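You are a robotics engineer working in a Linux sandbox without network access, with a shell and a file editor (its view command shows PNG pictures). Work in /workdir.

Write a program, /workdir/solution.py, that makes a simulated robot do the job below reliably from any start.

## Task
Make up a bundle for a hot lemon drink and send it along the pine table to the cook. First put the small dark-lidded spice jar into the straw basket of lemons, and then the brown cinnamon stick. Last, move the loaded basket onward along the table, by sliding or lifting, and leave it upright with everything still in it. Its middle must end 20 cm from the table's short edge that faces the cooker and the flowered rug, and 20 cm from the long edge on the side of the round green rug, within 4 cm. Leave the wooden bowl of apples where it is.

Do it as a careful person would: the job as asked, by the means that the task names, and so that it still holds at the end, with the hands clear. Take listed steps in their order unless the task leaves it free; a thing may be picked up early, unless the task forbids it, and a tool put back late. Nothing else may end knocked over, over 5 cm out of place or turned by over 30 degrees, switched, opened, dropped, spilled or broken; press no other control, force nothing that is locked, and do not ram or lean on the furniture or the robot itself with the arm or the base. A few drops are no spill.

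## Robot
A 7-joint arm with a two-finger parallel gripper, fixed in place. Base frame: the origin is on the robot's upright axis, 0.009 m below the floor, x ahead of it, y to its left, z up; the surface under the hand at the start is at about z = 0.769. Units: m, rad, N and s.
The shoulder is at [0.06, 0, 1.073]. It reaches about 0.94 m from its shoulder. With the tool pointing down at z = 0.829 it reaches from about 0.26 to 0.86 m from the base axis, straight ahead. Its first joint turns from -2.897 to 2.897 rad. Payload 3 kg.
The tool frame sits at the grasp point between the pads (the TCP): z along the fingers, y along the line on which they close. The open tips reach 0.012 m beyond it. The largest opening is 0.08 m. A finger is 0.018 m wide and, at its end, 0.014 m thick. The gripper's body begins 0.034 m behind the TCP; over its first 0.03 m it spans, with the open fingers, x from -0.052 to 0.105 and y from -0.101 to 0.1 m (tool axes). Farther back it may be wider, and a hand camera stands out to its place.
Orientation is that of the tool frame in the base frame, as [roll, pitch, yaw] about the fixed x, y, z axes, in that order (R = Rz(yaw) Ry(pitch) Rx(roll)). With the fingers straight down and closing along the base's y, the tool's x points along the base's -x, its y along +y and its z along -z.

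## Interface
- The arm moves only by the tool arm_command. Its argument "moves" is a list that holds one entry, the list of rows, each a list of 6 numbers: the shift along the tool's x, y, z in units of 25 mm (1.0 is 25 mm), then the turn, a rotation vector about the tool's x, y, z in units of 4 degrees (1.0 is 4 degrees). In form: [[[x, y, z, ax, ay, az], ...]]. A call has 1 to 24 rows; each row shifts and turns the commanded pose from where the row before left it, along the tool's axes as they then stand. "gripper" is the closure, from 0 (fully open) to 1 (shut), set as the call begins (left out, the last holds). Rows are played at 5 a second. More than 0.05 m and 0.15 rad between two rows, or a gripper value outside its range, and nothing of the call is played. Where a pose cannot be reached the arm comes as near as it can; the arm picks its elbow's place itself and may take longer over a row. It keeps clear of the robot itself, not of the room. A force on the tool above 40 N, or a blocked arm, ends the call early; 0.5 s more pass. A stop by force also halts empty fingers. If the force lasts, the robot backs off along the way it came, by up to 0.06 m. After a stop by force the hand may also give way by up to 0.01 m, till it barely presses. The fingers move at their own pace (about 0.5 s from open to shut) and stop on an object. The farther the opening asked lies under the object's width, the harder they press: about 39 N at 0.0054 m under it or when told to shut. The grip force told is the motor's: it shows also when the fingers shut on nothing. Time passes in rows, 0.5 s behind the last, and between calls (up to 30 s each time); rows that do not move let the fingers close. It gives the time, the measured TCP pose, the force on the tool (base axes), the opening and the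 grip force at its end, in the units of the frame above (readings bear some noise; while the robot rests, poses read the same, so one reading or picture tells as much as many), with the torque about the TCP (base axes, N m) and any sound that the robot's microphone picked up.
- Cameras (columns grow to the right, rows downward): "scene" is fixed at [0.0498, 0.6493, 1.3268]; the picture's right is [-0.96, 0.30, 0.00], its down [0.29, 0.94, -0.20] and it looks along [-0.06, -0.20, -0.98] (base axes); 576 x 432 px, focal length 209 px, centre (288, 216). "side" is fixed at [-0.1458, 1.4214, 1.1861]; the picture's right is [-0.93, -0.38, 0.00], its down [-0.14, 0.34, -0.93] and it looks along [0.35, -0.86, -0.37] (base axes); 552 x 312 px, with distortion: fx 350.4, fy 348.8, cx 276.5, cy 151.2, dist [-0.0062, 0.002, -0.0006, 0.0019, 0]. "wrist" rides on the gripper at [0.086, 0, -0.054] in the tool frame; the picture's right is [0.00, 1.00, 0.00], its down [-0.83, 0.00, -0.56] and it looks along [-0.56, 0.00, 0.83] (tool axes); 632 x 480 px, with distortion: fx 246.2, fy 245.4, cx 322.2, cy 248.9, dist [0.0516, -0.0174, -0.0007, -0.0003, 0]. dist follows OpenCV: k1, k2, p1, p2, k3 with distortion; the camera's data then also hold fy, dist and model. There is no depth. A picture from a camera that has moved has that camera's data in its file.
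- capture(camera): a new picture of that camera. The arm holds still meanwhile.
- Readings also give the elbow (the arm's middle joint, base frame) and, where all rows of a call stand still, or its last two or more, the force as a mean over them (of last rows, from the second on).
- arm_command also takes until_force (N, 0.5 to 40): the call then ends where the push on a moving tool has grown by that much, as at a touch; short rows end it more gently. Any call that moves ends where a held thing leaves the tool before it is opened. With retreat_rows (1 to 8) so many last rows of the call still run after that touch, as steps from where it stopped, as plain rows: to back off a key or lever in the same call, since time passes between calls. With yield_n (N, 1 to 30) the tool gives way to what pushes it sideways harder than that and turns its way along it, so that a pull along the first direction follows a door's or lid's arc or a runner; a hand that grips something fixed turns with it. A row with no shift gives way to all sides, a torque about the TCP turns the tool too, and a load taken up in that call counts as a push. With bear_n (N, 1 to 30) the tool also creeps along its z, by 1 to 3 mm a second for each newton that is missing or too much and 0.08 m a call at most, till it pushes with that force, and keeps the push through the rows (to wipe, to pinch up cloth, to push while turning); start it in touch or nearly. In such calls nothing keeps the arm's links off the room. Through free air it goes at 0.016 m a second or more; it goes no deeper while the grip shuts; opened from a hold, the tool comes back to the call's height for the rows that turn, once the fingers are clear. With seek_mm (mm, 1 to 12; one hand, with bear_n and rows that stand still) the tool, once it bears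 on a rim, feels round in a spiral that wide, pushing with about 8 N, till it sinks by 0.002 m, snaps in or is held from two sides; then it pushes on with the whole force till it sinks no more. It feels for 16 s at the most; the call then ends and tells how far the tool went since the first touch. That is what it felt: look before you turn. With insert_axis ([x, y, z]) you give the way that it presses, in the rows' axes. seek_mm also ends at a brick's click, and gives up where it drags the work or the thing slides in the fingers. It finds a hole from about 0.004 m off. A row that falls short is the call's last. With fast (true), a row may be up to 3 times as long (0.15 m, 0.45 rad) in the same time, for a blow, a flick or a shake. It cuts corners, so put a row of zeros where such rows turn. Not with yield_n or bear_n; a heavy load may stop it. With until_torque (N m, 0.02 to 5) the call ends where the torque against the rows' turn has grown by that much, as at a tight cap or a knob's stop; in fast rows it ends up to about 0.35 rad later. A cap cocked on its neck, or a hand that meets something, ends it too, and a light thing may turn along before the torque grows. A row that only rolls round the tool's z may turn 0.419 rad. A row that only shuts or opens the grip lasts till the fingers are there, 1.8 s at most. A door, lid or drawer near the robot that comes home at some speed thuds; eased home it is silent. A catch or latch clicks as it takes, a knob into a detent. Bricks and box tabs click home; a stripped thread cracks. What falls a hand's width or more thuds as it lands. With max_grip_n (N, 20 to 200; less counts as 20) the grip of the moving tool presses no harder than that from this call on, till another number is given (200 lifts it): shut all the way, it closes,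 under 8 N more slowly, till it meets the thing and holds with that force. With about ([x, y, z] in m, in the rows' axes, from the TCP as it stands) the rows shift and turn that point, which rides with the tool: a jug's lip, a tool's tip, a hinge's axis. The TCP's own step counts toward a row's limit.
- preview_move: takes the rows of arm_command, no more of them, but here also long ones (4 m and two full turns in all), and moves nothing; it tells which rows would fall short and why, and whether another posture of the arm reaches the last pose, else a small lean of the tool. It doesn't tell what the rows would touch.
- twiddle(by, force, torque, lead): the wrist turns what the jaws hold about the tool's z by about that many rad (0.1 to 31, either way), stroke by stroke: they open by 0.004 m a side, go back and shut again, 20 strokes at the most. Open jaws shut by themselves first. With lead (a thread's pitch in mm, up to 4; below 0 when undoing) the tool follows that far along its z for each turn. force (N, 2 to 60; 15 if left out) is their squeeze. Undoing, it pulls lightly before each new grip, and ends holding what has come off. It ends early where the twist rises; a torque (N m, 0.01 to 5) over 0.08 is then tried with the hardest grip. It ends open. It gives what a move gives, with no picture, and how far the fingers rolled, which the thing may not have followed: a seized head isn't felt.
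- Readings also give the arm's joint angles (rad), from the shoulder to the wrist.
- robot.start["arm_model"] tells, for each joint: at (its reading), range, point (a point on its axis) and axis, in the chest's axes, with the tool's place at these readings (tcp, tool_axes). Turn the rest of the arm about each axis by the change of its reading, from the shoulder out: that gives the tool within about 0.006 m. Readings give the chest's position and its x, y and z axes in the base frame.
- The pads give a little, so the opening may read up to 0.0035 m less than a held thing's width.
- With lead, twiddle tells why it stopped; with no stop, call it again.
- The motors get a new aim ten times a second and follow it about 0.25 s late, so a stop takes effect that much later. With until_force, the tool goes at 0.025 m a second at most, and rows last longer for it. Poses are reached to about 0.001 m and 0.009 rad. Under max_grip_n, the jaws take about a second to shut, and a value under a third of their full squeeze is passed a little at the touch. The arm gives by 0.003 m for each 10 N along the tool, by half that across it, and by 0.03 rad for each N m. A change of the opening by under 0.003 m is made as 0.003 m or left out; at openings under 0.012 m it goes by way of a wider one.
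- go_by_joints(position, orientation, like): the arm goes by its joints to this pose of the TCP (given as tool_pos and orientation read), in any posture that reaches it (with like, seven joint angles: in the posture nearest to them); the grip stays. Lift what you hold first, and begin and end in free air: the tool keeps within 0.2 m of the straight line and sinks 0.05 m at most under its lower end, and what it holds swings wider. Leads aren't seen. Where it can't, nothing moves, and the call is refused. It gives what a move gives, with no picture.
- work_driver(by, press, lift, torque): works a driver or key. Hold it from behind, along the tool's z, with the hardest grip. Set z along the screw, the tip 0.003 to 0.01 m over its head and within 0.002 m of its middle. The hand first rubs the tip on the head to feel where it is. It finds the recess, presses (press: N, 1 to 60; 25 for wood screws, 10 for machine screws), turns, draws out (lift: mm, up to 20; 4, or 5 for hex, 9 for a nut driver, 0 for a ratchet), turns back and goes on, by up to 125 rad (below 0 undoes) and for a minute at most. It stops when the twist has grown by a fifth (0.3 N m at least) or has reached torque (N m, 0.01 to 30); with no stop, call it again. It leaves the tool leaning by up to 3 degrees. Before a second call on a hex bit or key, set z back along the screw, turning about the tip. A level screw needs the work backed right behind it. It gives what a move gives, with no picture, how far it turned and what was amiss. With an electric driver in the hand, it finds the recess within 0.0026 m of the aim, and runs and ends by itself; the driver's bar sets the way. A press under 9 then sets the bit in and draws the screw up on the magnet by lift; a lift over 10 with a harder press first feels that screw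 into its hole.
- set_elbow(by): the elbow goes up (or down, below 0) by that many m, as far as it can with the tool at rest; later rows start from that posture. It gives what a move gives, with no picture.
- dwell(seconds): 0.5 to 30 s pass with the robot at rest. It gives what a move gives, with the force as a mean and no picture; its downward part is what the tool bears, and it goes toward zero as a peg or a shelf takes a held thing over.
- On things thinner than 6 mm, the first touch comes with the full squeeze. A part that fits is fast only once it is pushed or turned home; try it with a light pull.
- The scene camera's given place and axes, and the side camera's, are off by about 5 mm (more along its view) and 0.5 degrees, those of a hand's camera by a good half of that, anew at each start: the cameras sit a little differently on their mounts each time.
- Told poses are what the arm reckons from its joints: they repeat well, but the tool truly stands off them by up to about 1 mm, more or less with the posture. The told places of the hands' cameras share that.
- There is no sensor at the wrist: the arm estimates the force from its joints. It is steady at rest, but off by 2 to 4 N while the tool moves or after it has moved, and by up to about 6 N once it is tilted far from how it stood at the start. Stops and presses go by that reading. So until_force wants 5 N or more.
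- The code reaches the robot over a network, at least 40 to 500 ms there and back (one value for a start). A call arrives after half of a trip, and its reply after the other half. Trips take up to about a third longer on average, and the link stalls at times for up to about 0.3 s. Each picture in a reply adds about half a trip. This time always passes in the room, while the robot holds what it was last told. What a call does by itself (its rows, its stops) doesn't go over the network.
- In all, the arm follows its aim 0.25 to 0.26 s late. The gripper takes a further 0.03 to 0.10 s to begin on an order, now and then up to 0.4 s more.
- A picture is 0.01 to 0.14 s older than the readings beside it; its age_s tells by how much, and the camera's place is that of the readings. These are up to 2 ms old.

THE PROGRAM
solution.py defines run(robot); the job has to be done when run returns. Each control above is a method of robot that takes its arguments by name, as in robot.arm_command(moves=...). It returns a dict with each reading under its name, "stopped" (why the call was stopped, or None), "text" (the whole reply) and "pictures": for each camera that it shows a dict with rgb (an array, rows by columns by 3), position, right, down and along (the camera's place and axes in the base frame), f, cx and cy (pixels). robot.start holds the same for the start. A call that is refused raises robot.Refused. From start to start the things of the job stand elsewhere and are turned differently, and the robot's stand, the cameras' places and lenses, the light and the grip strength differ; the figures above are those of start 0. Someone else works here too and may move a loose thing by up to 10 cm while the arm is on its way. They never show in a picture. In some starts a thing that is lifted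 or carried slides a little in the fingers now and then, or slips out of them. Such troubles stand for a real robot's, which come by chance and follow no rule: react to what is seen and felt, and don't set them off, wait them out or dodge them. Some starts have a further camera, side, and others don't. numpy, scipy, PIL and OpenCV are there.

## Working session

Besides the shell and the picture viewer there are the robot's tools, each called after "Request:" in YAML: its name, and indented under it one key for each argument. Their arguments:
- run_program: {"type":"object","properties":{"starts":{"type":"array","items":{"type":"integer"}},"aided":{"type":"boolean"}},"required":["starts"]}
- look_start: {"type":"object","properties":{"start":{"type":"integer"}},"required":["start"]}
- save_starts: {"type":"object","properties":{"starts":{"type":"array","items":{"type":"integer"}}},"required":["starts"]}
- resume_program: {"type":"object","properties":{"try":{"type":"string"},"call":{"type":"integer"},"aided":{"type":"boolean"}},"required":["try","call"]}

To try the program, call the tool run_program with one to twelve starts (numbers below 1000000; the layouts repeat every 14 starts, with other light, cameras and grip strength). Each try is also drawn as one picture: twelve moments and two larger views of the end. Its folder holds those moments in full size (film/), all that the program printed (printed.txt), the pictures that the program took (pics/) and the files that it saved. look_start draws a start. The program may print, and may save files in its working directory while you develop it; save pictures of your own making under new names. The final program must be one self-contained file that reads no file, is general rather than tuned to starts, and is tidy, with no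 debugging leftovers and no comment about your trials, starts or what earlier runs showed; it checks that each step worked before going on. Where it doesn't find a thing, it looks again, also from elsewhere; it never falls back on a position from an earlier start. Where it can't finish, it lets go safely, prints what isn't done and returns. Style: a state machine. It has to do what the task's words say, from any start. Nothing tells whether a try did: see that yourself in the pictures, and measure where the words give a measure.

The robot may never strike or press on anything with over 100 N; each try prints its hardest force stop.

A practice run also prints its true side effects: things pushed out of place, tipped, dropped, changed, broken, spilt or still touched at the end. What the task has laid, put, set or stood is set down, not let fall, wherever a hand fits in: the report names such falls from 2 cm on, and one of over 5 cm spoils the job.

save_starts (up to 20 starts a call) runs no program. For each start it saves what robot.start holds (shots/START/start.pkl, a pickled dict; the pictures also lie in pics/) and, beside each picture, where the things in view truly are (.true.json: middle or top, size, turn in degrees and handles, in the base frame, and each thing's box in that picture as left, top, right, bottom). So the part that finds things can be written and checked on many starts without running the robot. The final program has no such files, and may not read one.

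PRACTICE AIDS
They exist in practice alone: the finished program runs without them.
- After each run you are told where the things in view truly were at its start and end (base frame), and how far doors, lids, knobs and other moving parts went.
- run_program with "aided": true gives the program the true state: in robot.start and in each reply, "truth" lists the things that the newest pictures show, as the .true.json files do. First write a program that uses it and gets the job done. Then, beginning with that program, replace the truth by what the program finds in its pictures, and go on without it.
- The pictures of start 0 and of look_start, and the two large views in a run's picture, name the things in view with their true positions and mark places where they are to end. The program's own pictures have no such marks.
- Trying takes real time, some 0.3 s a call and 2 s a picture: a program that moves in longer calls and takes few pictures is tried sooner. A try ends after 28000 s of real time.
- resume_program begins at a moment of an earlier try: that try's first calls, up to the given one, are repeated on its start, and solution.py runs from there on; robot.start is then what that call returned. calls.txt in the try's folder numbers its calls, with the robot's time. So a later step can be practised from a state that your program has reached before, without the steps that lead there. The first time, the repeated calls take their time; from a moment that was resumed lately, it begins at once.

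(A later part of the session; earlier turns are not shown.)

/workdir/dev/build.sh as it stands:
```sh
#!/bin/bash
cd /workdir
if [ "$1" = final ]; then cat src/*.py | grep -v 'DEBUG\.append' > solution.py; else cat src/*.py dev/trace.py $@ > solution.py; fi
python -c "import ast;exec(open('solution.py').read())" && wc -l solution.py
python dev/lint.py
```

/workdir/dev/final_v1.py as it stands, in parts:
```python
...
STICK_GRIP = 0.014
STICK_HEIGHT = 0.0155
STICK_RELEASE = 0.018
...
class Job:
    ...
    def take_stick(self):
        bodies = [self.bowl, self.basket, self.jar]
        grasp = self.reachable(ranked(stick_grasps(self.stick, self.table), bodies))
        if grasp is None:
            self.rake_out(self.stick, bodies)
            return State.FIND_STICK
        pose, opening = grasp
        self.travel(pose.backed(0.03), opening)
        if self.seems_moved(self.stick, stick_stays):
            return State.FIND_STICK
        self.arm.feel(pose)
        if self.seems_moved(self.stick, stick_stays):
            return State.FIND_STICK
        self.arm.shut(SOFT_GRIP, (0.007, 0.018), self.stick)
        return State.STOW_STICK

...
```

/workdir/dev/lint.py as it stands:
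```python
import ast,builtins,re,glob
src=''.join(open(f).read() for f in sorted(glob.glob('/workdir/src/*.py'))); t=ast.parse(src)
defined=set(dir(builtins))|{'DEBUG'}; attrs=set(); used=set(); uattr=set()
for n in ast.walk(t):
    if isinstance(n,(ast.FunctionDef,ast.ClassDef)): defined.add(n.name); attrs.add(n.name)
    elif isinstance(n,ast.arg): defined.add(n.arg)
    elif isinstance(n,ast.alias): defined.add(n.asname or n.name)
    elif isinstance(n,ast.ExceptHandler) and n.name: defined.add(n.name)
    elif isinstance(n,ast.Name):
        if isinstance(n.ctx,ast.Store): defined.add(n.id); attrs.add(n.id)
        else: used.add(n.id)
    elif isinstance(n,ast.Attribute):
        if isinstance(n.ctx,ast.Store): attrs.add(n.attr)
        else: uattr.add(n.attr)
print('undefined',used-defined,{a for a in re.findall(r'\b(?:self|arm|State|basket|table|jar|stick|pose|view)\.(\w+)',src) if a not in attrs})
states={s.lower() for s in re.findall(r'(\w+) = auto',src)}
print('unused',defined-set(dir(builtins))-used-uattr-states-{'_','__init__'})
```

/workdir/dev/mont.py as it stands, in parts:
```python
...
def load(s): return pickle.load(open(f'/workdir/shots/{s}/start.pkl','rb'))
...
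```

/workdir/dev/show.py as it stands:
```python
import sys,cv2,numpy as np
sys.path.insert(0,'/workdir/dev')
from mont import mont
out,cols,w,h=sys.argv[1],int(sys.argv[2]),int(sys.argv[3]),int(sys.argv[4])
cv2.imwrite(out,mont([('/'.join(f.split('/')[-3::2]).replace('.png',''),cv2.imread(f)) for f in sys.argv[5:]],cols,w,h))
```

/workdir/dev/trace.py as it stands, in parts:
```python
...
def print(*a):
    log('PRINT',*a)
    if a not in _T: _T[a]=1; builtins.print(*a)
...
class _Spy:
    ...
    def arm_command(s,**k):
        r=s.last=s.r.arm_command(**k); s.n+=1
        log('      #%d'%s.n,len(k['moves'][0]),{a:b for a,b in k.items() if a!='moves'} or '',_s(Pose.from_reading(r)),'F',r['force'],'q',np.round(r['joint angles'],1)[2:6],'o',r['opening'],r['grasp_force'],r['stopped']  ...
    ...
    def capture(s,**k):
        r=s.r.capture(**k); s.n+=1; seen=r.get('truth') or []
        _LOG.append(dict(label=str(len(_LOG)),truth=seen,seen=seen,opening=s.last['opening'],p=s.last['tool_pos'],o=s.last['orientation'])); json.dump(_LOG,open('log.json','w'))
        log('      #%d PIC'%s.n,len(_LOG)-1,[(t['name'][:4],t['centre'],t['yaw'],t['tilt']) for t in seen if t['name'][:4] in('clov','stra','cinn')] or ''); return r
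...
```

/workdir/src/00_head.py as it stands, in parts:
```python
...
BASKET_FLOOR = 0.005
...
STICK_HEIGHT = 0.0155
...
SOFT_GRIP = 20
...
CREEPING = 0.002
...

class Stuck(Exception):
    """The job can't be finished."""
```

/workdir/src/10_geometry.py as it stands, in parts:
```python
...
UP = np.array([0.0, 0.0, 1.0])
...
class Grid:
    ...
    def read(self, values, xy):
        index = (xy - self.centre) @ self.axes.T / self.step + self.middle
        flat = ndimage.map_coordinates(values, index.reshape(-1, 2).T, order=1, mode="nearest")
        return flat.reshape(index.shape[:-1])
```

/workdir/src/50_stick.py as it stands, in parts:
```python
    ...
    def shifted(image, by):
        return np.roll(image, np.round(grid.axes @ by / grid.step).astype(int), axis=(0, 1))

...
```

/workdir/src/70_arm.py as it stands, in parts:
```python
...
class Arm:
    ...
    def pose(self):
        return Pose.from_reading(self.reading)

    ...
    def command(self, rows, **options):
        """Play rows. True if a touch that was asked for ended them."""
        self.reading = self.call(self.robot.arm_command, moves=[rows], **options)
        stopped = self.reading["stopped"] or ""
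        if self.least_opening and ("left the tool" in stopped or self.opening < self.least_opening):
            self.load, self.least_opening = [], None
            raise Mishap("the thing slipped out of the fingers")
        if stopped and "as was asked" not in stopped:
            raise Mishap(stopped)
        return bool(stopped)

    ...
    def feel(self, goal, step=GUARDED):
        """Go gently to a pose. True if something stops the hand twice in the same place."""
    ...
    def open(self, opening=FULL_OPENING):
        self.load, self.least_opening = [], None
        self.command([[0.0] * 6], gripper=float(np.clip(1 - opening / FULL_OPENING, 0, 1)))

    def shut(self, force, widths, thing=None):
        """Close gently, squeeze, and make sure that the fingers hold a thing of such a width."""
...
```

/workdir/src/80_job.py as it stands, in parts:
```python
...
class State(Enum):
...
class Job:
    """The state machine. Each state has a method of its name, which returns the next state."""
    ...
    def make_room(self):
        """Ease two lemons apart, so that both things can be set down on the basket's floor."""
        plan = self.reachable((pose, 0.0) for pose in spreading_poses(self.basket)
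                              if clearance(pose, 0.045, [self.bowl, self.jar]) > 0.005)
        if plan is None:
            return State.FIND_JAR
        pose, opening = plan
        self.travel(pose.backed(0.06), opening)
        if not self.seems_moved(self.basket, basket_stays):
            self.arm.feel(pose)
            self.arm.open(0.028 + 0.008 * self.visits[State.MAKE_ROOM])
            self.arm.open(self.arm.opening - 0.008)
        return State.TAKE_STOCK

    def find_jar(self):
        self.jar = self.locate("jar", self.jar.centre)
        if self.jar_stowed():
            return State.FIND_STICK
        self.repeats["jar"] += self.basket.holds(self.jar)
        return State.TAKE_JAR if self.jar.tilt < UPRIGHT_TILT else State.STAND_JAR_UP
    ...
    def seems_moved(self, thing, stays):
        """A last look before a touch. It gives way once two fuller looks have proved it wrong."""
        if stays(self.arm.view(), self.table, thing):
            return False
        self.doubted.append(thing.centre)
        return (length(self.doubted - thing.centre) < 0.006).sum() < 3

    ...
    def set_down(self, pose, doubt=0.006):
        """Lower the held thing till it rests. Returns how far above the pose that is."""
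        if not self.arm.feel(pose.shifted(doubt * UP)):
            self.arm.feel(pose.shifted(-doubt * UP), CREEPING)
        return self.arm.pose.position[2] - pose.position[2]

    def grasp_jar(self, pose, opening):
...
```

```bash
cd /workdir && cat > solution.py <<'E'
def run(robot):
    robot.capture(camera="wrist")
    for i in range(11):
        s = robot.arm_command(moves=[[[0, 0, 0.04, 0, 0, 0]]], until_force=7)
        print(s["tool_pos"], s["orientation"], s["force"], s["moment"], s["opening"], [round(q, 2) for q in s["joint angles"]], (s["stopped"] or "")[:70])
        if s["force"][2] > 8:
            break
    robot.capture(camera="wrist")
E
```

```text
(no output)
```

Request:
resume_program:
  try: "029_start999983"
  call: 103

```text
start 999983: the program ran to its end; ended at 156 s after 13 calls; force stops 0; side effects: cinnamon quill is still touched; lemon is still touched; picture: runs/033_start999983/film.png
truly, at the start (base frame, m): cloves jar middle [0.616, -0.104, 0.795], turned -22.0 degrees; straw basket middle [0.814, 0.095, 0.779], turned 7.0 degrees; cinnamon quill middle [0.555, 0.291, 0.759], turned 100.0 degrees; pine table top [0.533, 0.23, 0.752], turned 7.0 degrees; red apple middle [0.704, 0.382, 0.819], turned 147.0 degrees
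truly, at the end (base frame, m): cloves jar middle [0.821, 0.089, 0.8], turned -6.0 degrees; straw basket middle [0.814, 0.095, 0.779], turned 7.0 degrees; cinnamon quill middle [0.758, 0.089, 0.767], turned 122.0 degrees; pine table top [0.533, 0.23, 0.752], turned 7.0 degrees; lemon middle [0.748, 0.132, 0.784], turned -166.0 degrees; lemon middle [0.79, 0.033, 0.784], turned -53.0 degrees; lemon middle [0.804, 0.162, 0.786], turned 154.0 degrees; lemon middle [0.862, 0.046, 0.787], turned 10.0 degrees; lemon middle [0.874, 0.126, 0.785], turned 82.0 degrees; red apple middle [0.753, 0.305, 0.821], turned -83.0 degrees; teak fruit bowl middle [0.747, 0.354, 0.796], turned 7.0 degrees; red apple middle [0.791, 0.377, 0.819], turned 27.0 degrees; red apple middle [0.704, 0.382, 0.819], turned 147.0 degrees
[0.7335, 0.0748, 0.7788] [3.131, 0.002, -2.58] [-0.7, 1.3, -3.0] [-0.01, 0.07, -0.11] 0.0106 [0.12, 0.8, -0.02, 1.66, 0.04, 0.68, -0.48] 
[0.7334, 0.0746, 0.7784] [3.135, 0.003, -2.581] [-0.7, 1.1, -2.5] [-0.08, 0.02, -0.15] 0.0106 [0.13, 0.8, -0.02, 1.66, 0.03, 0.68, -0.47] 
[0.7334, 0.0746, 0.7781] [3.135, 0.003, -2.581] [-2.1, 0.8, -0.2] [-0.1, -0.1, -0.19] 0.0106 [0.13, 0.81, -0.02, 1.66, 0.03, 0.68, -0.47] 
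[0.7333, 0.0745, 0.7773] [3.136, 0.004, -2.582] [-2.4, 0.4, 1.0] [-0.06, -0.23, -0.17] 0.0106 [0.13, 0.81, -0.02, 1.66, 0.03, 0.67, -0.47] 
[0.7341, 0.075, 0.7772] [3.14, 0.005, -2.583] [-6.4, 1.0, 3.2] [-0.26, -0.68, -0.24] 0.0106 [0.13, 0.81, -0.02, 1.66, 0.03, 0.67, -0.47] 
[0.7339, 0.0746, 0.7767] [3.138, 0.004, -2.586] [-3.0, 1.3, -2.4] [-0.13, -0.09, -0.27] 0.0106 [0.13, 0.81, -0.02, 1.66, 0.03, 0.67, -0.47] stopped in row 1: the force on the tool changed by as much as was aske
[0.733, 0.0751, 0.7766] [3.138, 0.004, -2.585] [-2.5, 1.0, -2.0] [-0.21, -0.1, -0.32] 0.0106 [0.13, 0.81, -0.02, 1.66, 0.03, 0.67, -0.47] 
[0.7331, 0.0752, 0.7761] [3.14, 0.005, -2.585] [-4.2, 1.9, 1.1] [-0.33, -0.32, -0.33] 0.0106 [0.13, 0.81, -0.02, 1.66, 0.03, 0.67, -0.46] 
[0.7334, 0.075, 0.7751] [-3.142, 0.005, -2.585] [-4.7, 1.7, 1.3] [-0.4, -0.36, -0.27] 0.0106 [0.13, 0.81, -0.02, 1.66, 0.03, 0.67, -0.46] 
[0.7338, 0.0749, 0.7747] [-3.138, 0.007, -2.587] [-4.4, 0.4, 2.1] [-0.3, -0.34, -0.26] 0.0106 [0.13, 0.81, -0.02, 1.66, 0.03, 0.66, -0.46] 
[0.7343, 0.0749, 0.7743] [-3.135, 0.009, -2.586] [-4.1, -1.1, 3.4] [-0.27, -0.33, -0.26] 0.0106 [0.13, 0.81, -0.03, 1.66, 0.03, 0.66, -0.46]
```

```bash
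cd /workdir && cp dev/final_v1.py solution.py && md5sum solution.py && ls runs/033_start999983/pics | grep png && python dev/show.py /tmp/a.png 2 790 600 $(ls runs/033_start999983/pics/*wrist.png | tail -2)
```

```text
da2f480e29d9e7a5f74c55f4e3980fe1  solution.py
127_wrist.png
140_wrist.png
```

View /tmp/a.png

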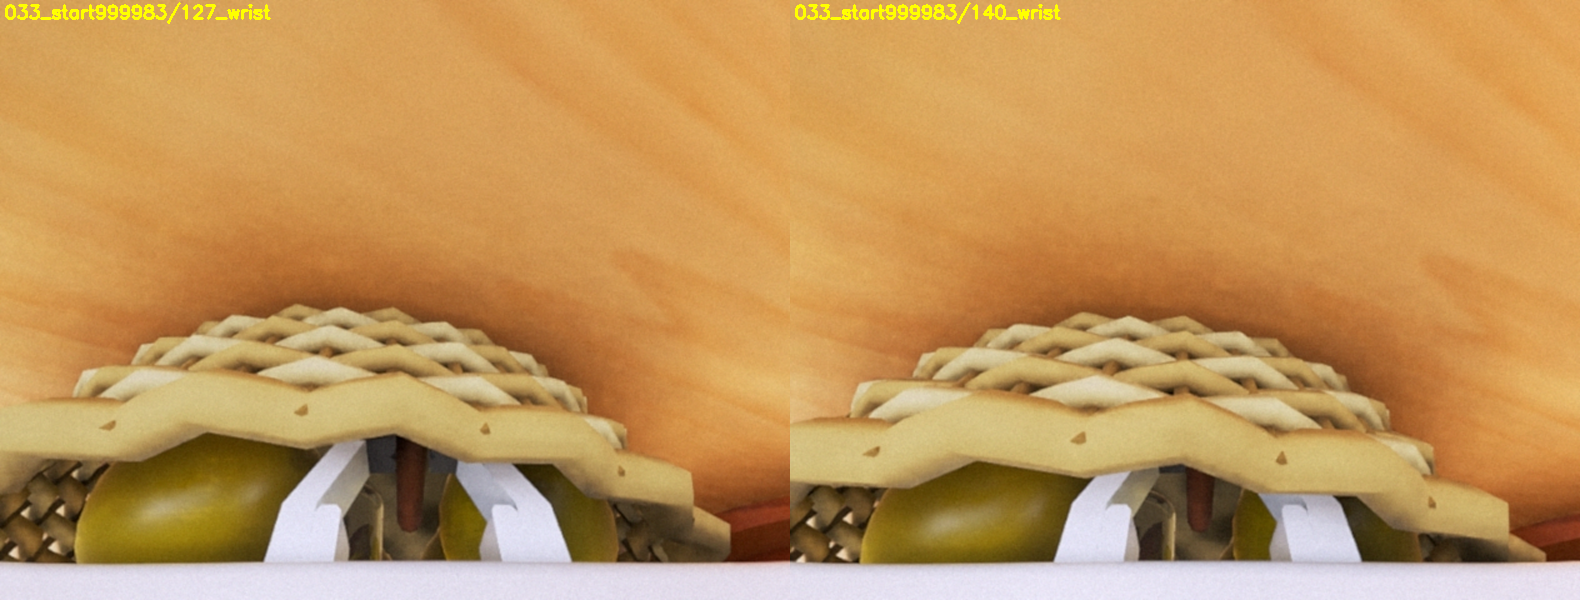

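```bash
cd /workdir && cat dev/slips.py; echo ----; for f in runs/0[0-2][0-9]_start*/out.txt; do n=$(grep -c "PRINT.*slipped" $f); if [ $n -gt 0 ]; then echo -n "$(echo $f | cut -d/ -f2): "; grep "PRINT.*slipped" $f | awk '{printf "%s ", $2}'; echo; fi; done; echo; ls runs | cut -d_ -f1 | uniq -c | awk '{printf "%s:%s ",$2,$1}'
```

```text
import sys,glob,re,numpy as np
for d in sorted(glob.glob('/workdir/runs/0*')):
    try: L=open(d+'/out.txt').read().split('\n')
    except: continue
    b=None; st=None; g=None
    for i,l in enumerate(L):
        m=re.match(r'STATE (\w+)',l)
        if m: st=m.group(1)
        m=re.search(r"'stra', \[([^\]]+)\]",l)
        if m: b=np.array(m.group(1).split(','),float)
        m=re.search(r'Pose\(\[([^\]]+)\]',l)
        if m and l.strip().startswith('#'):
            p=np.array(m.group(1).split(),float)
            if "'gripper': 1.0, 'max" in l: g=p; rows=0; continue
            if 'left the tool' in l:
                r=int(re.search(r'in row (\d+)',l).group(1))
                print(d.split('/')[-1],st,'from basket %.3f'%np.linalg.norm(p[:2]-b[:2]),'from grasp %.3f up %.3f'%(np.linalg.norm(p[:2]-g[:2]),p[2]-g[2]))
----
010_start0: STOW_STICK: STOW_STICK: 
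011_start0: STOW_STICK: 
012_start10: STOW_STICK: STOW_STICK: 
012_start5: STOW_JAR: 
013_start5: STOW_STICK: STOW_STICK: 
018_start109: STOW_JAR: STOW_JAR: STAND_JAR_UP: STAND_JAR_UP: 
018_start119: STOW_JAR: STOW_STICK: STOW_STICK: 
020_start129: STOW_STICK: 
020_start132: STOW_JAR: 
020_start133: STOW_STICK: 
021_start138: STOW_STICK: 
022_start143: STOW_STICK: STOW_STICK: 
023_start148: STOW_STICK: 
023_start149: STAND_JAR_UP: 
023_start150: STAND_JAR_UP: 
023_start152: STAND_JAR_UP: STAND_JAR_UP: 
024_start153: STOW_JAR: STOW_STICK: 
024_start155: STOW_STICK: 
025_start163: STOW_STICK: 
025_start176: STOW_STICK: 
026_start167: STOW_STICK: 

002:1 003:1 004:2 005:12 006:3 007:1 008:1 009:12 010:4 011:3 012:9 013:10 014:12 015:1 016:1 017:1 018:10 019:8 020:8 021:4 022:8 023:8 024:8 025:10 026:10 027:12 028:12 029:12 030:1 031:1 032:1 033:1 
```

```bash
cd /workdir && python dev/slips.py; for d in 025_start163 026_start167 022_start143 020_start132; do echo == $d; grep -B9 "PRINT.*slipped" runs/$d/out.txt | grep -v "stays\|plan_\|STATE" | cut -c1-330 | head -18; done
```

```text
010_start0 STOW_STICK from basket 0.252 from grasp 0.248 up 0.144
010_start0 STOW_STICK from basket 0.288 from grasp 0.001 up 0.059
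011_start0 STOW_STICK from basket 0.246 from grasp 0.299 up 0.144
012_start10 STOW_STICK from basket 0.320 from grasp 0.070 up 0.144
012_start10 STOW_STICK from basket 0.150 from grasp 0.217 up 0.144
012_start5 STOW_JAR from basket 0.282 from grasp 0.001 up 0.093
013_start5 STOW_STICK from basket 0.353 from grasp 0.139 up 0.144
013_start5 STOW_STICK from basket 0.214 from grasp 0.189 up 0.145
018_start109 STOW_JAR from basket 0.117 from grasp 0.149 up 0.094
018_start109 STOW_JAR from basket 0.322 from grasp 0.000 up 0.086
018_start109 STAND_JAR_UP from basket 0.229 from grasp 0.001 up 0.046
018_start109 STAND_JAR_UP from basket 0.253 from grasp 0.000 up 0.092
018_start119 STOW_JAR from basket 0.337 from grasp 0.001 up 0.074
018_start119 STOW_STICK from basket 0.241 from grasp 0.258 up 0.144
018_start119 STOW_STICK from basket 0.318 from grasp 0.000 up 0.045
020_start129 STOW_STICK from basket 0.182 from grasp 0.269 up 0.144
020_start132 STOW_JAR from basket 0.338 from grasp 0.001 up 0.084
020_start133 STOW_STICK from basket 0.399 from grasp 0.074 up 0.145
021_start137 RECOVER from basket 0.280 from grasp 0.282 up 0.144
021_start138 STOW_STICK from basket 0.289 from grasp 0.001 up 0.144
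022_start143 STOW_STICK from basket 0.191 from grasp 0.285 up 0.145
022_start143 STOW_STICK from basket 0.182 from grasp 0.035 up 0.145
023_start148 STOW_STICK from basket 0.377 from grasp 0.040 up 0.097
023_start149 STAND_JAR_UP from basket 0.212 from grasp 0.000 up 0.045
023_start150 STAND_JAR_UP from basket 0.210 from grasp 0.000 up 0.063
023_start152 STAND_JAR_UP from basket 0.299 from grasp 0.000 up 0.046
023_start152 STAND_JAR_UP from basket 0.334 from grasp 0.001 up 0.067
024_start153 STOW_JAR from basket 0.402 from grasp 0.001 up 0.092
024_start153 STOW_STICK from basket 0.230 from grasp 0.001 up 0.099
024_start155 STOW_STICK from basket 0.291 from grasp 0.185 up 0.143
025_start163 STOW_STICK from basket 0.229 from grasp 0.270 up 0.145
025_start176 STOW_STICK from basket 0.363 from grasp 0.069 up 0.141
026_start167 STOW_STICK from basket 0.229 from grasp 0.001 up 0.079
== 025_start163
      #96 7 {'until_force': 7} Pose([0.3516 0.2678 0.7811] y20 tw-67 l0) F [0.2, 0.7, -2.7] q [ 0.2  2.7 -0.3  0.2] o 0.0362 0.1  
      #97 PIC 33 [('clov', [0.735, -0.019, 0.814], -60.0, 0), ('stra', [0.724, -0.013, 0.793], 3.0, 0), ('cinn', [0.379, 0.279, 0.773], -71.0, 0)]
      #98 2 {'gripper': 1.0, 'max_grip_n': 20} Pose([0.3516 0.2677 0.781 ] y20 tw-67 l0) F [0.1, 1.0, -3.0] q [ 0.2  2.7 -0.3  0.2] o 0.0112 18.4  
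      #99 11  Pose([0.3576 0.2685 0.9264] y20 tw-67 l0) F [-1.8, -0.3, -0.9] q [0.3 2.7 0.1 0.6] o 0.0112 18.7  
      #100 21  Pose([0.5026 0.0439 0.9261] y27 tw-23 l0) F [-0.4, 1.7, -2.2] q [-0.   2.6 -0.   0.6] o 0.0 8.0 stopped in row 13: the held thing left the tool; the commanded pose is now the measured one 
PRINT STOW_STICK: the thing slipped out of the fingers.
== 026_start167
      #106 PIC 35 [('clov', [0.629, 0.521, 0.816], 30.0, 0), ('stra', [0.62, 0.519, 0.794], 45.0, 0), ('cinn', [0.479, 0.375, 0.775], 129.0, 0)]
      #107 6 {'until_force': 7} Pose([0.4579 0.3583 0.7817] y38 tw-49 l0) F [0.5, -0.9, 2.6] q [-0.1  2.2  0.1  0.4] o 0.0358 0.0  
      #108 PIC 36 [('clov', [0.629, 0.521, 0.816], 30.0, 0), ('stra', [0.62, 0.519, 0.794], 45.0, 0), ('cinn', [0.479, 0.375, 0.775], 129.0, 0)]
      #109 2 {'gripper': 1.0, 'max_grip_n': 20} Pose([0.4578 0.3582 0.7818] y38 tw-49 l0) F [0.5, -0.9, 2.1] q [-0.1  2.2  0.1  0.4] o 0.0107 18.7  
      #110 11  Pose([0.4573 0.3577 0.8607] y38 tw-49 l0) F [0.5, -0.2, -0.4] q [-0.1  2.3  0.   0.6] o 0.0 4.9 stopped in row 7: the held thing left the tool; the commanded pose is now the measured one 
PRINT STOW_STICK: the thing slipped out of the fingers.
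== 022_start143
      #129 7 {'until_force': 7} Pose([0.1484 0.4246 0.7682] y-124 tw113 l0) F [0.1, 0.0, 1.1] q [0.  2.6 0.  0.2] o 0.0359 0.1  
      #130 PIC 41 [('clov', [0.574, 0.554, 0.803], 48.0, 0), ('stra', [0.566, 0.552, 0.781], 47.0, 0), ('cinn', [0.135, 0.406, 0.762], 147.0, 0)]
      #131 2 {'gripper': 1.0, 'max_grip_n': 20} Pose([0.1484 0.4243 0.7681] y-124 tw113 l0) F [0.4, -0.9, 1.5] q [-0.   2.6  0.1  0.2] o 0.0085 18.4  
      #132 11  Pose([0.164  0.4401 0.9127] y-124 tw115 l0) F [-0.2, -0.2, -1.0] q [-0.   2.6  0.   0.6] o 0.0085 19.0  
      #133 24  Pose([0.3591 0.4225 0.9114] y110 tw10 l0) F [-1.6, -1.7, -0.9] q [-0.3  2.3  0.1  0.7] o 0.0085 18.5  
      #134 19  Pose([0.4328 0.4155 0.9134] y61 tw-32 l0) F [-2.6, 0.2, -0.1] q [-0.4  2.2  0.2  0.7] o 0.0 20.7 stopped in row 10: the held thing left the tool; the commanded pose is now the measured one 
PRINT STOW_STICK: the thing slipped out of the fingers.
--
      #149 6 {'until_force': 7} Pose([0.4237 0.397  0.7689] y66 tw-26 l0) F [-1.9, -1.4, 0.8] q [-0.2  2.2  0.3  0.4] o 0.035 0.1  
      #150 PIC 47 [('clov', [0.574, 0.554, 0.803], 48.0, 0), ('stra', [0.566, 0.552, 0.781], 47.0, 0), ('cinn', [0.434, 0.418, 0.761], 157.0, 131)]
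      #151 2 {'gripper': 1.0, 'max_grip_n': 20} Pose([0.424  0.3976 0.7688] y66 tw-26 l0) F [-1.4, -2.1, -0.8] q [-0.2  2.2  0.3  0.4] o 0.0087 17.7  
      #152 11  Pose([0.4242 0.3973 0.9123] y66 tw-26 l0) F [-0.5, -0.5, -0.8] q [-0.4  2.2  0.1  0.7] o 0.0085 18.6  
      #153 10  Pose([0.4585 0.4057 0.9136] y41 tw-49 l0) F [-2.4, -0.7, 0.4] q [-0.4  2.1  0.2  0.7] o 0.0 20.9 stopped in row 5: the held thing left the tool; the commanded pose is now the measured one 
PRINT STOW_STICK: the thing slipped out of the fingers.
== 020_start132
      #68 4  Pose([ 0.4475 -0.1957  0.8847] y-27 tw-45 l0) F [-0.8, 0.6, 2.6] q [-0.3  2.6  0.   0.5] o 0.0801 0.1  
      #69 PIC 24 [('clov', [0.45, -0.196, 0.811], 50.0, 0), ('stra', [0.727, -0.003, 0.794], -1.0, 0), ('cinn', [0.461, 0.016, 0.775], 130.0, 0)]
      #70 11 {'until_force': 7} Pose([ 0.448  -0.1948  0.8337] y-27 tw-46 l0) F [-1.8, 0.3, 1.1] q [-0.3  2.6  0.1  0.4] o 0.0801 0.0  
      #71 2 {'gripper': 1.0, 'max_grip_n': 20} Pose([ 0.4481 -0.1946  0.8338] y-27 tw-45 l0) F [-0.9, -0.2, 2.2] q [-0.3  2.6  0.2  0.4] o 0.0427 18.0  
      #72 2 {'gripper': 1.0, 'max_grip_n': 200} Pose([ 0.4481 -0.1946  0.8338] y-27 tw-45 l0) F [-0.9, -0.2, 2.1] q [-0.3  2.6  0.2  0.4] o 0.0427 26.2  
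      #73 7  Pose([ 0.4483 -0.1951  0.9181] y-27 tw-45 l1) F [1.2, 0.8, 0.0] q [-0.3  2.6 -0.   0.6] o 0.0 20.3 stopped in row 7: the held thing left the tool; the commanded pose is now the measured one 
PRINT STOW_JAR: the thing slipped out of the fingers.
```

```bash
cd /workdir && dev/build.sh && sed -i 's/^STICK_HEIGHT = 0.0155/STICK_HEIGHT = 0.0132/; s/self.arm.shut(SOFT_GRIP, (0.007, 0.018), self.stick)/self.arm.shut(FIRM_GRIP, (0.007, 0.018), self.stick)/' solution.py && diff solution.py dev/final_v1.py | grep -v DEBUG | head -20
```

```text
1798 solution.py
undefined set() set()
unused set()
65c65
< STICK_HEIGHT = 0.0132
---
> STICK_HEIGHT = 0.0155
639d638
694d692
723d720
741d737
814d809
830d824
933d926
946d938
981d972
1166d1156
1531c1521
<         self.arm.shut(FIRM_GRIP, (0.007, 0.018), self.stick)
---
>         self.arm.shut(SOFT_GRIP, (0.007, 0.018), self.stick)
1752,1798d1741
< 
```

Request:
run_program:
  starts: [3004,3006,4021,4023,421003,555558,707071,904112]
  aided: true

```text
start 3004: the program ran to its end; ended at 233 s after 141 calls; force stops 0; side effects: none; picture: runs/034_start3004/film.png
truly, at the start (base frame, m): cloves jar middle [0.351, -0.285, 0.802], turned -174.0 degrees; straw basket middle [0.462, -0.58, 0.784], turned -45.0 degrees; cinnamon quill middle [0.206, -0.243, 0.766], turned -36.0 degrees; pine table top [0.397, -0.276, 0.76], turned -45.0 degrees; lemon middle [0.432, -0.524, 0.789], turned 174.0 degrees; lemon middle [0.401, -0.592, 0.79], turned -114.0 degrees
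truly, at the end (base frame, m): cloves jar middle [0.69, -0.008, 0.807], turned -177.0 degrees; straw basket middle [0.688, 0.0, 0.784], turned -37.0 degrees; cinnamon quill middle [0.649, 0.033, 0.77], turned -102.0 degrees; pine table top [0.397, -0.276, 0.76], turned -45.0 degrees; lemon middle [0.667, 0.067, 0.789], turned 144.0 degrees; lemon middle [0.724, 0.053, 0.79], turned 112.0 degrees; lemon middle [0.629, -0.022, 0.79], turned -107.0 degrees; lemon middle [0.747, -0.017, 0.79], turned 38.0 degrees; lemon middle [0.689, -0.064, 0.792], turned -34.0 degrees; red apple middle [0.622, -0.317, 0.826], turned 95.0 degrees; teak fruit bowl middle [0.626, -0.367, 0.804], turned -45.0 degrees; red apple middle [0.671, -0.388, 0.826], turned -25.0 degrees
The jar and the stick are in the basket, which stands 1.4 cm from the cook's place.

start 3006: the program ran to its end; ended at 408 s after 221 calls; force stops 1, the hardest at 40 N; side effects: none; picture: runs/034_start3006/film.png
truly, at the start (base frame, m): cloves jar middle [0.24, 0.449, 0.808], turned -21.0 degrees; straw basket middle [0.612, 0.462, 0.792], turned 38.0 degrees; cinnamon quill middle [0.225, 0.38, 0.771], turned -144.0 degrees; pine table top [0.302, 0.432, 0.766], turned 38.0 degrees
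truly, at the end (base frame, m): cloves jar middle [0.057, 0.76, 0.813], turned -45.0 degrees; straw basket middle [0.063, 0.767, 0.792], turned 42.0 degrees; cinnamon quill middle [0.119, 0.776, 0.775], turned 55.0 degrees; pine table top [0.302, 0.432, 0.766], turned 38.0 degrees; lemon middle [0.069, 0.7, 0.798], turned -29.0 degrees; lemon middle [0.127, 0.73, 0.8], turned 10.0 degrees; lemon middle [0.002, 0.739, 0.797], turned -99.0 degrees; lemon middle [0.086, 0.831, 0.798], turned 122.0 degrees; lemon middle [0.017, 0.815, 0.798], turned -171.0 degrees; red apple middle [0.368, 0.651, 0.833], turned 178.0 degrees; teak fruit bowl middle [0.419, 0.649, 0.81], turned 38.0 degrees; red apple middle [0.445, 0.691, 0.833], turned 58.0 degrees; red apple middle [0.45, 0.61, 0.834], turned -52.0 degrees
TAKE_STICK: stopped in row 1: the force on the tool passed its limit at 40 N (the readings are from after the stop); the commanded pose is now the measured one.
STOW_STICK: the thing slipped out of the fingers.
The jar and the stick are in the basket, which stands 0.8 cm from the cook's place.

start 4021: the program ran to its end; ended at 225 s after 161 calls; force stops 1, the hardest at 40 N; side effects: none; picture: runs/034_start4021/film.png
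truly, at the start (base frame, m): cloves jar middle [0.58, 0.233, 0.799], turned 18.0 degrees; straw basket middle [0.566, 0.552, 0.781], turned 47.0 degrees; cinnamon quill middle [0.135, 0.406, 0.762], turned 147.0 degrees; pine table top [0.265, 0.473, 0.756], turned 47.0 degrees; red apple middle [0.296, 0.699, 0.823], turned -173.0 degrees
truly, at the end (base frame, m): cloves jar middle [-0.005, 0.766, 0.803], turned 45.0 degrees; straw basket middle [-0.014, 0.763, 0.781], turned 52.0 degrees; cinnamon quill middle [-0.044, 0.718, 0.766], turned -13.0 degrees; pine table top [0.265, 0.473, 0.756], turned 47.0 degrees; lemon middle [-0.076, 0.743, 0.786], turned -121.0 degrees; lemon middle [0.013, 0.706, 0.787], turned -3.0 degrees; lemon middle [-0.063, 0.804, 0.787], turned -164.0 degrees; lemon middle [0.05, 0.763, 0.788], turned 55.0 degrees; lemon middle [0.008, 0.825, 0.786], turned 125.0 degrees; red apple middle [0.296, 0.699, 0.823], turned -173.0 degrees; teak fruit bowl middle [0.346, 0.706, 0.8], turned 47.0 degrees; red apple middle [0.365, 0.752, 0.823], turned 67.0 degrees
TAKE_STICK: stopped in row 7: the force on the tool passed its limit at 40 N (the readings are from after the stop); the commanded pose is now the measured one.
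The jar and the stick are in the basket, which stands 0.2 cm from the cook's place.

start 4023: the program ran to its end; ended at 204 s after 151 calls; force stops 0; side effects: none; picture: runs/034_start4023/film.png
truly, at the start (base frame, m): cloves jar middle [0.616, -0.104, 0.795], turned -22.0 degrees; straw basket middle [0.814, 0.095, 0.779], turned 7.0 degrees; cinnamon quill middle [0.555, 0.291, 0.759], turned 100.0 degrees; pine table top [0.533, 0.23, 0.752], turned 7.0 degrees
truly, at the end (base frame, m): cloves jar middle [0.518, 0.62, 0.8], turned 4.0 degrees; straw basket middle [0.508, 0.625, 0.779], turned 7.0 degrees; cinnamon quill middle [0.455, 0.618, 0.764], turned 118.0 degrees; pine table top [0.533, 0.23, 0.752], turned 7.0 degrees; lemon middle [0.444, 0.662, 0.784], turned -169.0 degrees; lemon middle [0.48, 0.565, 0.785], turned -61.0 degrees; lemon middle [0.498, 0.693, 0.786], turned 155.0 degrees; lemon middle [0.556, 0.578, 0.787], turned 10.0 degrees; lemon middle [0.568, 0.658, 0.785], turned 82.0 degrees; red apple middle [0.704, 0.382, 0.819], turned 147.0 degrees; teak fruit bowl middle [0.747, 0.354, 0.796], turned 7.0 degrees; red apple middle [0.791, 0.377, 0.819], turned 27.0 degrees
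The jar and the stick are in the basket, which stands 0.1 cm from the cook's place.

start 421003: the program ran to its end; ended at 361 s after 276 calls; force stops 6, the hardest at 44 N; side effects: none; picture: runs/034_start421003/film.png
truly, at the start (base frame, m): cloves jar middle [0.495, 0.041, 0.809], turned -53.0 degrees; straw basket middle [0.724, -0.013, 0.793], turned 3.0 degrees; cinnamon quill middle [0.38, 0.343, 0.773], turned -81.0 degrees; pine table top [0.455, 0.144, 0.766], turned 3.0 degrees; red apple middle [0.637, 0.283, 0.833], turned 143.0 degrees; teak fruit bowl middle [0.677, 0.252, 0.81], turned 3.0 degrees; red apple middle [0.68, 0.202, 0.835], turned -87.0 degrees; red apple middle [0.723, 0.271, 0.833], turned 23.0 degrees
truly, at the end (base frame, m): cloves jar middle [0.464, 0.545, 0.814], turned -55.0 degrees; straw basket middle [0.453, 0.55, 0.793], turned 8.0 degrees; cinnamon quill middle [0.399, 0.542, 0.778], turned -57.0 degrees; pine table top [0.455, 0.144, 0.766], turned 3.0 degrees; lemon middle [0.389, 0.58, 0.798], turned -165.0 degrees; lemon middle [0.442, 0.616, 0.799], turned 155.0 degrees; lemon middle [0.427, 0.488, 0.799], turned -57.0 degrees; lemon middle [0.502, 0.502, 0.801], turned 10.0 degrees; lemon middle [0.512, 0.582, 0.798], turned 83.0 degrees; red apple middle [0.637, 0.283, 0.833], turned 143.0 degrees; teak fruit bowl middle [0.677, 0.252, 0.81], turned 3.0 degrees; red apple middle [0.723, 0.271, 0.833], turned 23.0 degrees
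STOW_STICK: the thing slipped out of the fingers.
TAKE_STICK: stopped in row 1: the force on the tool passed its limit at 40 N (the readings are from after the stop); the commanded pose is now the measured one.
TAKE_STICK: stopped in row 3: the force on the tool passed its limit at 40 N (the readings are from after the stop); the commanded pose is now the measured one.
TAKE_STICK: stopped in row 7: the force on the tool passed its limit at 44 N (the readings are from after the stop); the commanded pose is now the measured one.
TAKE_STICK: stopped in row 7: the force on the tool passed its limit at 40 N (the readings are from after the stop); the commanded pose is now the measured one.
TAKE_STICK: stopped in row 6: the force on the tool passed its limit at 40 N (the readings are from after the stop); the commanded pose is now the measured one.
The jar and the stick are in the basket, which stands 1.0 cm from the cook's place.

start 555558: the program ran to its end; ended at 280 s after 214 calls; force stops 0; side effects: none; picture: runs/034_start555558/film.png
truly, at the start (base frame, m): cloves jar middle [0.24, 0.449, 0.808], turned -21.0 degrees; straw basket middle [0.612, 0.462, 0.792], turned 38.0 degrees; cinnamon quill middle [0.225, 0.38, 0.771], turned -144.0 degrees; pine table top [0.302, 0.432, 0.766], turned 38.0 degrees; red apple middle [0.45, 0.61, 0.834], turned -52.0 degrees; red apple middle [0.368, 0.651, 0.833], turned 178.0 degrees; lemon middle [0.55, 0.437, 0.797], turned -103.0 degrees; teak fruit bowl middle [0.419, 0.649, 0.81], turned 38.0 degrees; lemon middle [0.569, 0.512, 0.798], turned -175.0 degrees; red apple middle [0.445, 0.691, 0.833], turned 58.0 degrees
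truly, at the end (base frame, m): cloves jar middle [0.08, 0.748, 0.813], turned -61.0 degrees; straw basket middle [0.072, 0.749, 0.792], turned 45.0 degrees; cinnamon quill middle [0.033, 0.707, 0.776], turned 153.0 degrees; pine table top [0.302, 0.432, 0.766], turned 38.0 degrees; lemon middle [0.001, 0.74, 0.797], turned -132.0 degrees; lemon middle [0.024, 0.796, 0.798], turned -166.0 degrees; lemon middle [0.087, 0.685, 0.798], turned -23.0 degrees; lemon middle [0.138, 0.741, 0.8], turned 48.0 degrees; lemon middle [0.099, 0.809, 0.798], turned 120.0 degrees; red apple middle [0.368, 0.651, 0.833], turned 178.0 degrees; teak fruit bowl middle [0.419, 0.649, 0.81], turned 38.0 degrees; red apple middle [0.445, 0.691, 0.833], turned 58.0 degrees; red apple middle [0.45, 0.61, 0.834], turned -52.0 degrees
STOW_JAR: the thing slipped out of the fingers.
STOW_STICK: the thing slipped out of the fingers.
The jar and the stick are in the basket, which stands 1.1 cm from the cook's place.

start 707071: the program ran to its end; ended at 224 s after 143 calls; force stops 0; side effects: none; picture: runs/034_start707071/film.png
truly, at the start (base frame, m): cloves jar middle [0.409, 0.405, 0.797], turned 40.0 degrees; straw basket middle [0.596, 0.534, 0.781], turned 45.0 degrees; cinnamon quill middle [0.164, 0.495, 0.761], turned 131.0 degrees; pine table top [0.292, 0.47, 0.755], turned 45.0 degrees; lemon middle [0.538, 0.503, 0.786], turned -96.0 degrees; lemon middle [0.608, 0.47, 0.786], turned -24.0 degrees; lemon middle [0.549, 0.578, 0.787], turned -168.0 degrees; lemon middle [0.662, 0.525, 0.788], turned 48.0 degrees
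truly, at the end (base frame, m): cloves jar middle [0.032, 0.778, 0.802], turned 35.0 degrees; straw basket middle [0.024, 0.776, 0.781], turned 45.0 degrees; cinnamon quill middle [-0.015, 0.742, 0.766], turned 163.0 degrees; pine table top [0.292, 0.47, 0.755], turned 45.0 degrees; lemon middle [-0.049, 0.768, 0.786], turned -130.0 degrees; lemon middle [0.042, 0.714, 0.786], turned -15.0 degrees; lemon middle [-0.024, 0.824, 0.787], turned -167.0 degrees; lemon middle [0.088, 0.768, 0.788], turned 48.0 degrees; lemon middle [0.05, 0.835, 0.786], turned 120.0 degrees; red apple middle [0.334, 0.695, 0.822], turned -175.0 degrees; teak fruit bowl middle [0.385, 0.699, 0.799], turned 45.0 degrees; red apple middle [0.406, 0.744, 0.822], turned 65.0 degrees
The jar and the stick are in the basket, which stands 0.3 cm from the cook's place.

start 904112: the program ran to its end; ended at 213 s after 157 calls; force stops 0; side effects: none; picture: runs/034_start904112/film.png
truly, at the start (base frame, m): cloves jar middle [0.45, -0.196, 0.811], turned 50.0 degrees; straw basket middle [0.727, -0.003, 0.794], turned -1.0 degrees; cinnamon quill middle [0.461, 0.016, 0.775], turned 130.0 degrees; pine table top [0.467, 0.167, 0.768], turned -1.0 degrees; lemon middle [0.665, 0.016, 0.799], turned -142.0 degrees; lemon middle [0.691, -0.056, 0.8], turned -70.0 degrees; lemon middle [0.725, 0.061, 0.8], turned 146.0 degrees; lemon middle [0.767, -0.055, 0.801], turned 2.0 degrees; lemon middle [0.788, 0.018, 0.799], turned 74.0 degrees; red apple middle [0.695, 0.213, 0.837], turned -91.0 degrees
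truly, at the end (base frame, m): cloves jar middle [0.502, 0.585, 0.816], turned 86.0 degrees; straw basket middle [0.495, 0.574, 0.794], turned 0.0 degrees; cinnamon quill middle [0.486, 0.523, 0.779], turned -168.0 degrees; pine table top [0.467, 0.167, 0.768], turned -1.0 degrees; lemon middle [0.432, 0.593, 0.799], turned -141.0 degrees; lemon middle [0.448, 0.528, 0.8], turned -91.0 degrees; lemon middle [0.492, 0.638, 0.8], turned 147.0 degrees; lemon middle [0.542, 0.53, 0.801], turned 15.0 degrees; lemon middle [0.555, 0.597, 0.799], turned 75.0 degrees; red apple middle [0.656, 0.296, 0.835], turned 139.0 degrees; teak fruit bowl middle [0.695, 0.263, 0.813], turned -1.0 degrees; red apple middle [0.742, 0.28, 0.835], turned 19.0 degrees
The jar and the stick are in the basket, which stands 0.4 cm from the cook's place.
```

```bash
cd /workdir && cp dev/final_v1.py solution.py && md5sum solution.py && python dev/slips.py | grep ^034
```

```text
da2f480e29d9e7a5f74c55f4e3980fe1  solution.py
034_start3006 STOW_STICK from basket 0.128 from grasp 0.270 up 0.146
034_start421003 STOW_STICK from basket 0.233 from grasp 0.260 up 0.146
034_start555558 STOW_JAR from basket 0.373 from grasp 0.000 up 0.064
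034_start555558 STOW_STICK from basket 0.387 from grasp 0.001 up 0.057
034_start555558 STOW_STICK from basket 0.387 from grasp 0.001 up 0.069
```

```bash
cd /workdir && for d in 034_start421003 034_start3006 034_start4021; do echo == $d; grep find_height runs/$d/out.txt | tail -1; grep -B3 "passed its limit.*measured one $" runs/$d/out.txt | grep "#" | grep -v PIC | cut -c1-175 | head -12; done; python - <<'E'
import glob,re,json,numpy as np
E=[]
for d in sorted(glob.glob('/workdir/runs/0[23]*')):
    try: t=open(d+'/out.txt').read(); L=json.load(open(d+'/log.json'))
    except: continue
    z=re.findall(r'find_height ([\d.]+)',t)
    tz=[x for l in L for x in l['truth'] if x['name'].startswith('pine')]
    if z and tz:
        top=tz[0].get('top') or tz[0].get('centre'); E.append(1000*(float(z[-1])-top[2]))
E=np.array(E); print(len(E),E.mean(),E.std(),np.sort(E).round(1))
E
```

```text
== 034_start421003
    find_height 0.764  0.1s
      #131 6 {'until_force': 7} Pose([0.4458 0.0548 0.7783] y22 tw-32 l0) F [-2.4, -0.8, 3.5] q [-0.   2.7  0.1  0.1] o 0.0364 0.2  
      #133 2 {'gripper': 1.0, 'max_grip_n': 20} Pose([0.4453 0.0549 0.7784] y22 tw-32 l0) F [-1.7, 1.4, -0.2] q [-0.   2.7  0.1  0.1] o 0.0216 0.1 stopped in row 1: the force 
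      #149 7 {'until_force': 7} Pose([0.4444 0.056  0.7784] y20 tw-33 l0) F [-0.8, 2.2, -0.1] q [-0.   2.7  0.1  0.1] o 0.036 0.0 stopped in row 7: the force on the tool chang
      #150 1  Pose([0.4449 0.0562 0.7822] y20 tw-33 l0) F [-2.1, 0.0, -1.6] q [-0.   2.7  0.1  0.1] o 0.036 0.1  
      #151 3 {'until_force': 7} Pose([0.4445 0.0558 0.7783] y20 tw-33 l0) F [-1.1, 3.1, -0.6] q [-0.   2.7  0.1  0.1] o 0.036 0.1 stopped in row 3: the force on the tool passe
      #165 5  Pose([0.4455 0.0541 0.8082] y22 tw-31 l0) F [1.9, 3.6, -1.2] q [-0.1  2.7  0.1  0.2] o 0.036 0.0  
      #167 7 {'until_force': 7} Pose([0.446  0.0565 0.7784] y21 tw-32 l0) F [-2.1, 0.6, 0.3] q [-0.   2.7  0.1  0.1] o 0.0362 0.4 stopped in row 7: the force on the tool passe
      #181 5  Pose([0.4454 0.0546 0.8072] y22 tw-31 l0) F [-1.9, 1.5, 2.2] q [-0.1  2.7  0.1  0.2] o 0.0362 0.0  
      #183 7 {'until_force': 7} Pose([0.4448 0.0554 0.7784] y21 tw-32 l0) F [-1.0, 1.6, 0.1] q [-0.1  2.7  0.2  0.1] o 0.0362 0.0 stopped in row 7: the force on the tool passe
      #197 5  Pose([0.4453 0.056  0.8069] y20 tw-33 l0) F [-1.3, 2.8, 0.6] q [-0.2  2.7  0.1  0.2] o 0.036 0.0  
      #199 6 {'until_force': 7} Pose([0.4441 0.0558 0.7784] y20 tw-33 l0) F [-3.1, 2.1, -2.0] q [-0.1  2.7  0.2  0.1] o 0.036 0.1 stopped in row 6: the force on the tool passe
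      #213 5  Pose([0.446  0.0541 0.808 ] y22 tw-31 l0) F [-0.5, 2.0, 1.4] q [-0.2  2.7  0.2  0.2] o 0.036 0.1  
== 034_start3006
    find_height 0.7645  0.1s
      #95 7 {'until_force': 7} Pose([0.2371 0.3604 0.7781] y127 tw18 l0) F [-1.2, -0.6, 1.4] q [-0.   2.7  0.   0.2] o 0.0356 0.1  
      #97 2 {'gripper': 1.0, 'max_grip_n': 20} Pose([0.2369 0.3599 0.7781] y127 tw18 l0) F [-1.8, -1.6, 1.5] q [-0.   2.7  0.   0.2] o 0.0241 0.1 stopped in row 1: the force o
== 034_start4021
    find_height 0.753  0.1s
      #94 1  Pose([0.1493 0.4244 0.7964] y-124 tw113 l0) F [0.5, 0.5, 2.2] q [-0.   2.6  0.   0.3] o 0.0364 0.1  
      #96 7 {'until_force': 7} Pose([0.1493 0.4248 0.77  ] y-124 tw113 l0) F [1.9, 1.0, 1.6] q [-0.   2.6  0.   0.2] o 0.0364 0.1 stopped in row 7: the force on the tool passe
64 -1.953125000000031 0.7741868213648426 [-4.  -3.5 -3.  -3.  -3.  -3.  -3.  -3.  -3.  -3.  -2.5 -2.5 -2.5 -2.5
 -2.5 -2.5 -2.5 -2.5 -2.5 -2.5 -2.5 -2.5 -2.5 -2.5 -2.  -2.  -2.  -2.
 -2.  -2.  -2.  -2.  -2.  -2.  -2.  -2.  -1.5 -1.5 -1.5 -1.5 -1.5 -1.5
 -1.5 -1.5 -1.5 -1.5 -1.5 -1.5 -1.5 -1.5 -1.5 -1.5 -1.5 -1.  -1.  -1.
 -1.  -1.  -1.  -1.  -1.  -0.5 -0.5  0. ]
```

```bash
cd /workdir && python - <<'E'
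import re
def sub(f,a,b):
    t=open(f).read(); assert t.count(a)==1,(f,a,t.count(a)); open(f,'w').write(t.replace(a,b))
sub('src/00_head.py','''class Stuck(Exception):''','''class Knock(Mishap):
    """The hand has met something hard."""


class Stuck(Exception):''')
sub('src/70_arm.py','''        if stopped and "as was asked" not in stopped:
''','''        if "passed its limit" in stopped:
            raise Knock("the hand has met something hard")
        if stopped and "as was asked" not in stopped:
''')
sub('src/80_job.py','''        self.arm.feel(pose)
        if self.seems_moved(self.stick, stick_stays):
            return State.FIND_STICK
        self.arm.shut(SOFT_GRIP, (0.007, 0.018), self.stick)
        return State.STOW_STICK
''','''        try:
            self.arm.feel(pose)
            if self.seems_moved(self.stick, stick_stays):
                return State.FIND_STICK
            self.arm.shut(SOFT_GRIP, (0.007, 0.018), self.stick)
        except Knock:
            self.learn_table_height()
            raise
        return State.STOW_STICK
''')
sub('src/80_job.py','''        if not self.arm.feel(pose.shifted(doubt * UP)):
            self.arm.feel(pose.shifted(-doubt * UP), CREEPING)
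        return self.arm.pose.position[2] - pose.position[2]
''','''        with contextlib.suppress(Knock):
            if not self.arm.feel(pose.shifted(doubt * UP)):
                self.arm.feel(pose.shifted(-doubt * UP), CREEPING)
        return self.arm.pose.position[2] - pose.position[2]

    def learn_table_height(self):
        """If the fingertips have met the table, keep them a millimetre higher from now on."""
        rise = self.arm.pose.position[2] + 0.001 - STICK_HEIGHT - self.table.z
        if 0 < rise < BASKET_FLOOR:
            self.table.z += rise
''')
E
grep -h -o "stopped in row [0-9]*: [^;(]*" runs/0*/out.txt | sed 's/[0-9][0-9.]*/N/g' | sort | uniq -c; grep -h "passed its limit" runs/0*/out.txt | grep -o "passed its limit.*" | sed 's/[0-9][0-9.]*/N/g' | sort | uniq -c | cut -c1-260
```

```text
    667 stopped in row N: the force on the tool changed by as much as was asked
     21 stopped in row N: the force on the tool passed its limit at N N 
     42 stopped in row N: the held thing left the tool
     10 passed its limit at N N (the readings are from after the stop); the commanded pose is now the measured one 
      1 passed its limit at N N (the readings are from after the stop); the commanded pose is now the measured one [N, N, N]
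     10 passed its limit at N N (the readings are from after the stop); the commanded pose is now the measured one.
```

```bash
cd /workdir && python - <<'E'
def sub(f,a,b):
    t=open(f).read(); assert t.count(a)==1,(f,a,t.count(a)); open(f,'w').write(t.replace(a,b))
sub('src/80_job.py','''        with contextlib.suppress(Knock):
            if not self.arm.feel(pose.shifted(doubt * UP)):
                self.arm.feel(pose.shifted(-doubt * UP), CREEPING)
''','''        try:
            if not self.arm.feel(pose.shifted(doubt * UP)):
                self.arm.feel(pose.shifted(-doubt * UP), CREEPING)
        except Knock:
            if self.arm.pose.position[2] > pose.position[2] + 0.01:
                raise
''')
E
cat > dev/stage_low.py <<'E'
_gauge=Job.gauge_table
def _low(self):
    r=_gauge(self); self.table.z-=0.003; return r
Job.gauge_table=_low
_learn=Job.learn_table_height
def _l(self):
    z=self.table.z; _learn(self); print('learned %.1f mm'%(1000*(self.table.z-z)))
Job.learn_table_height=_l
E
dev/build.sh dev/stage_low.py
```

```text
1826 solution.py
undefined set() set()
unused set()
```

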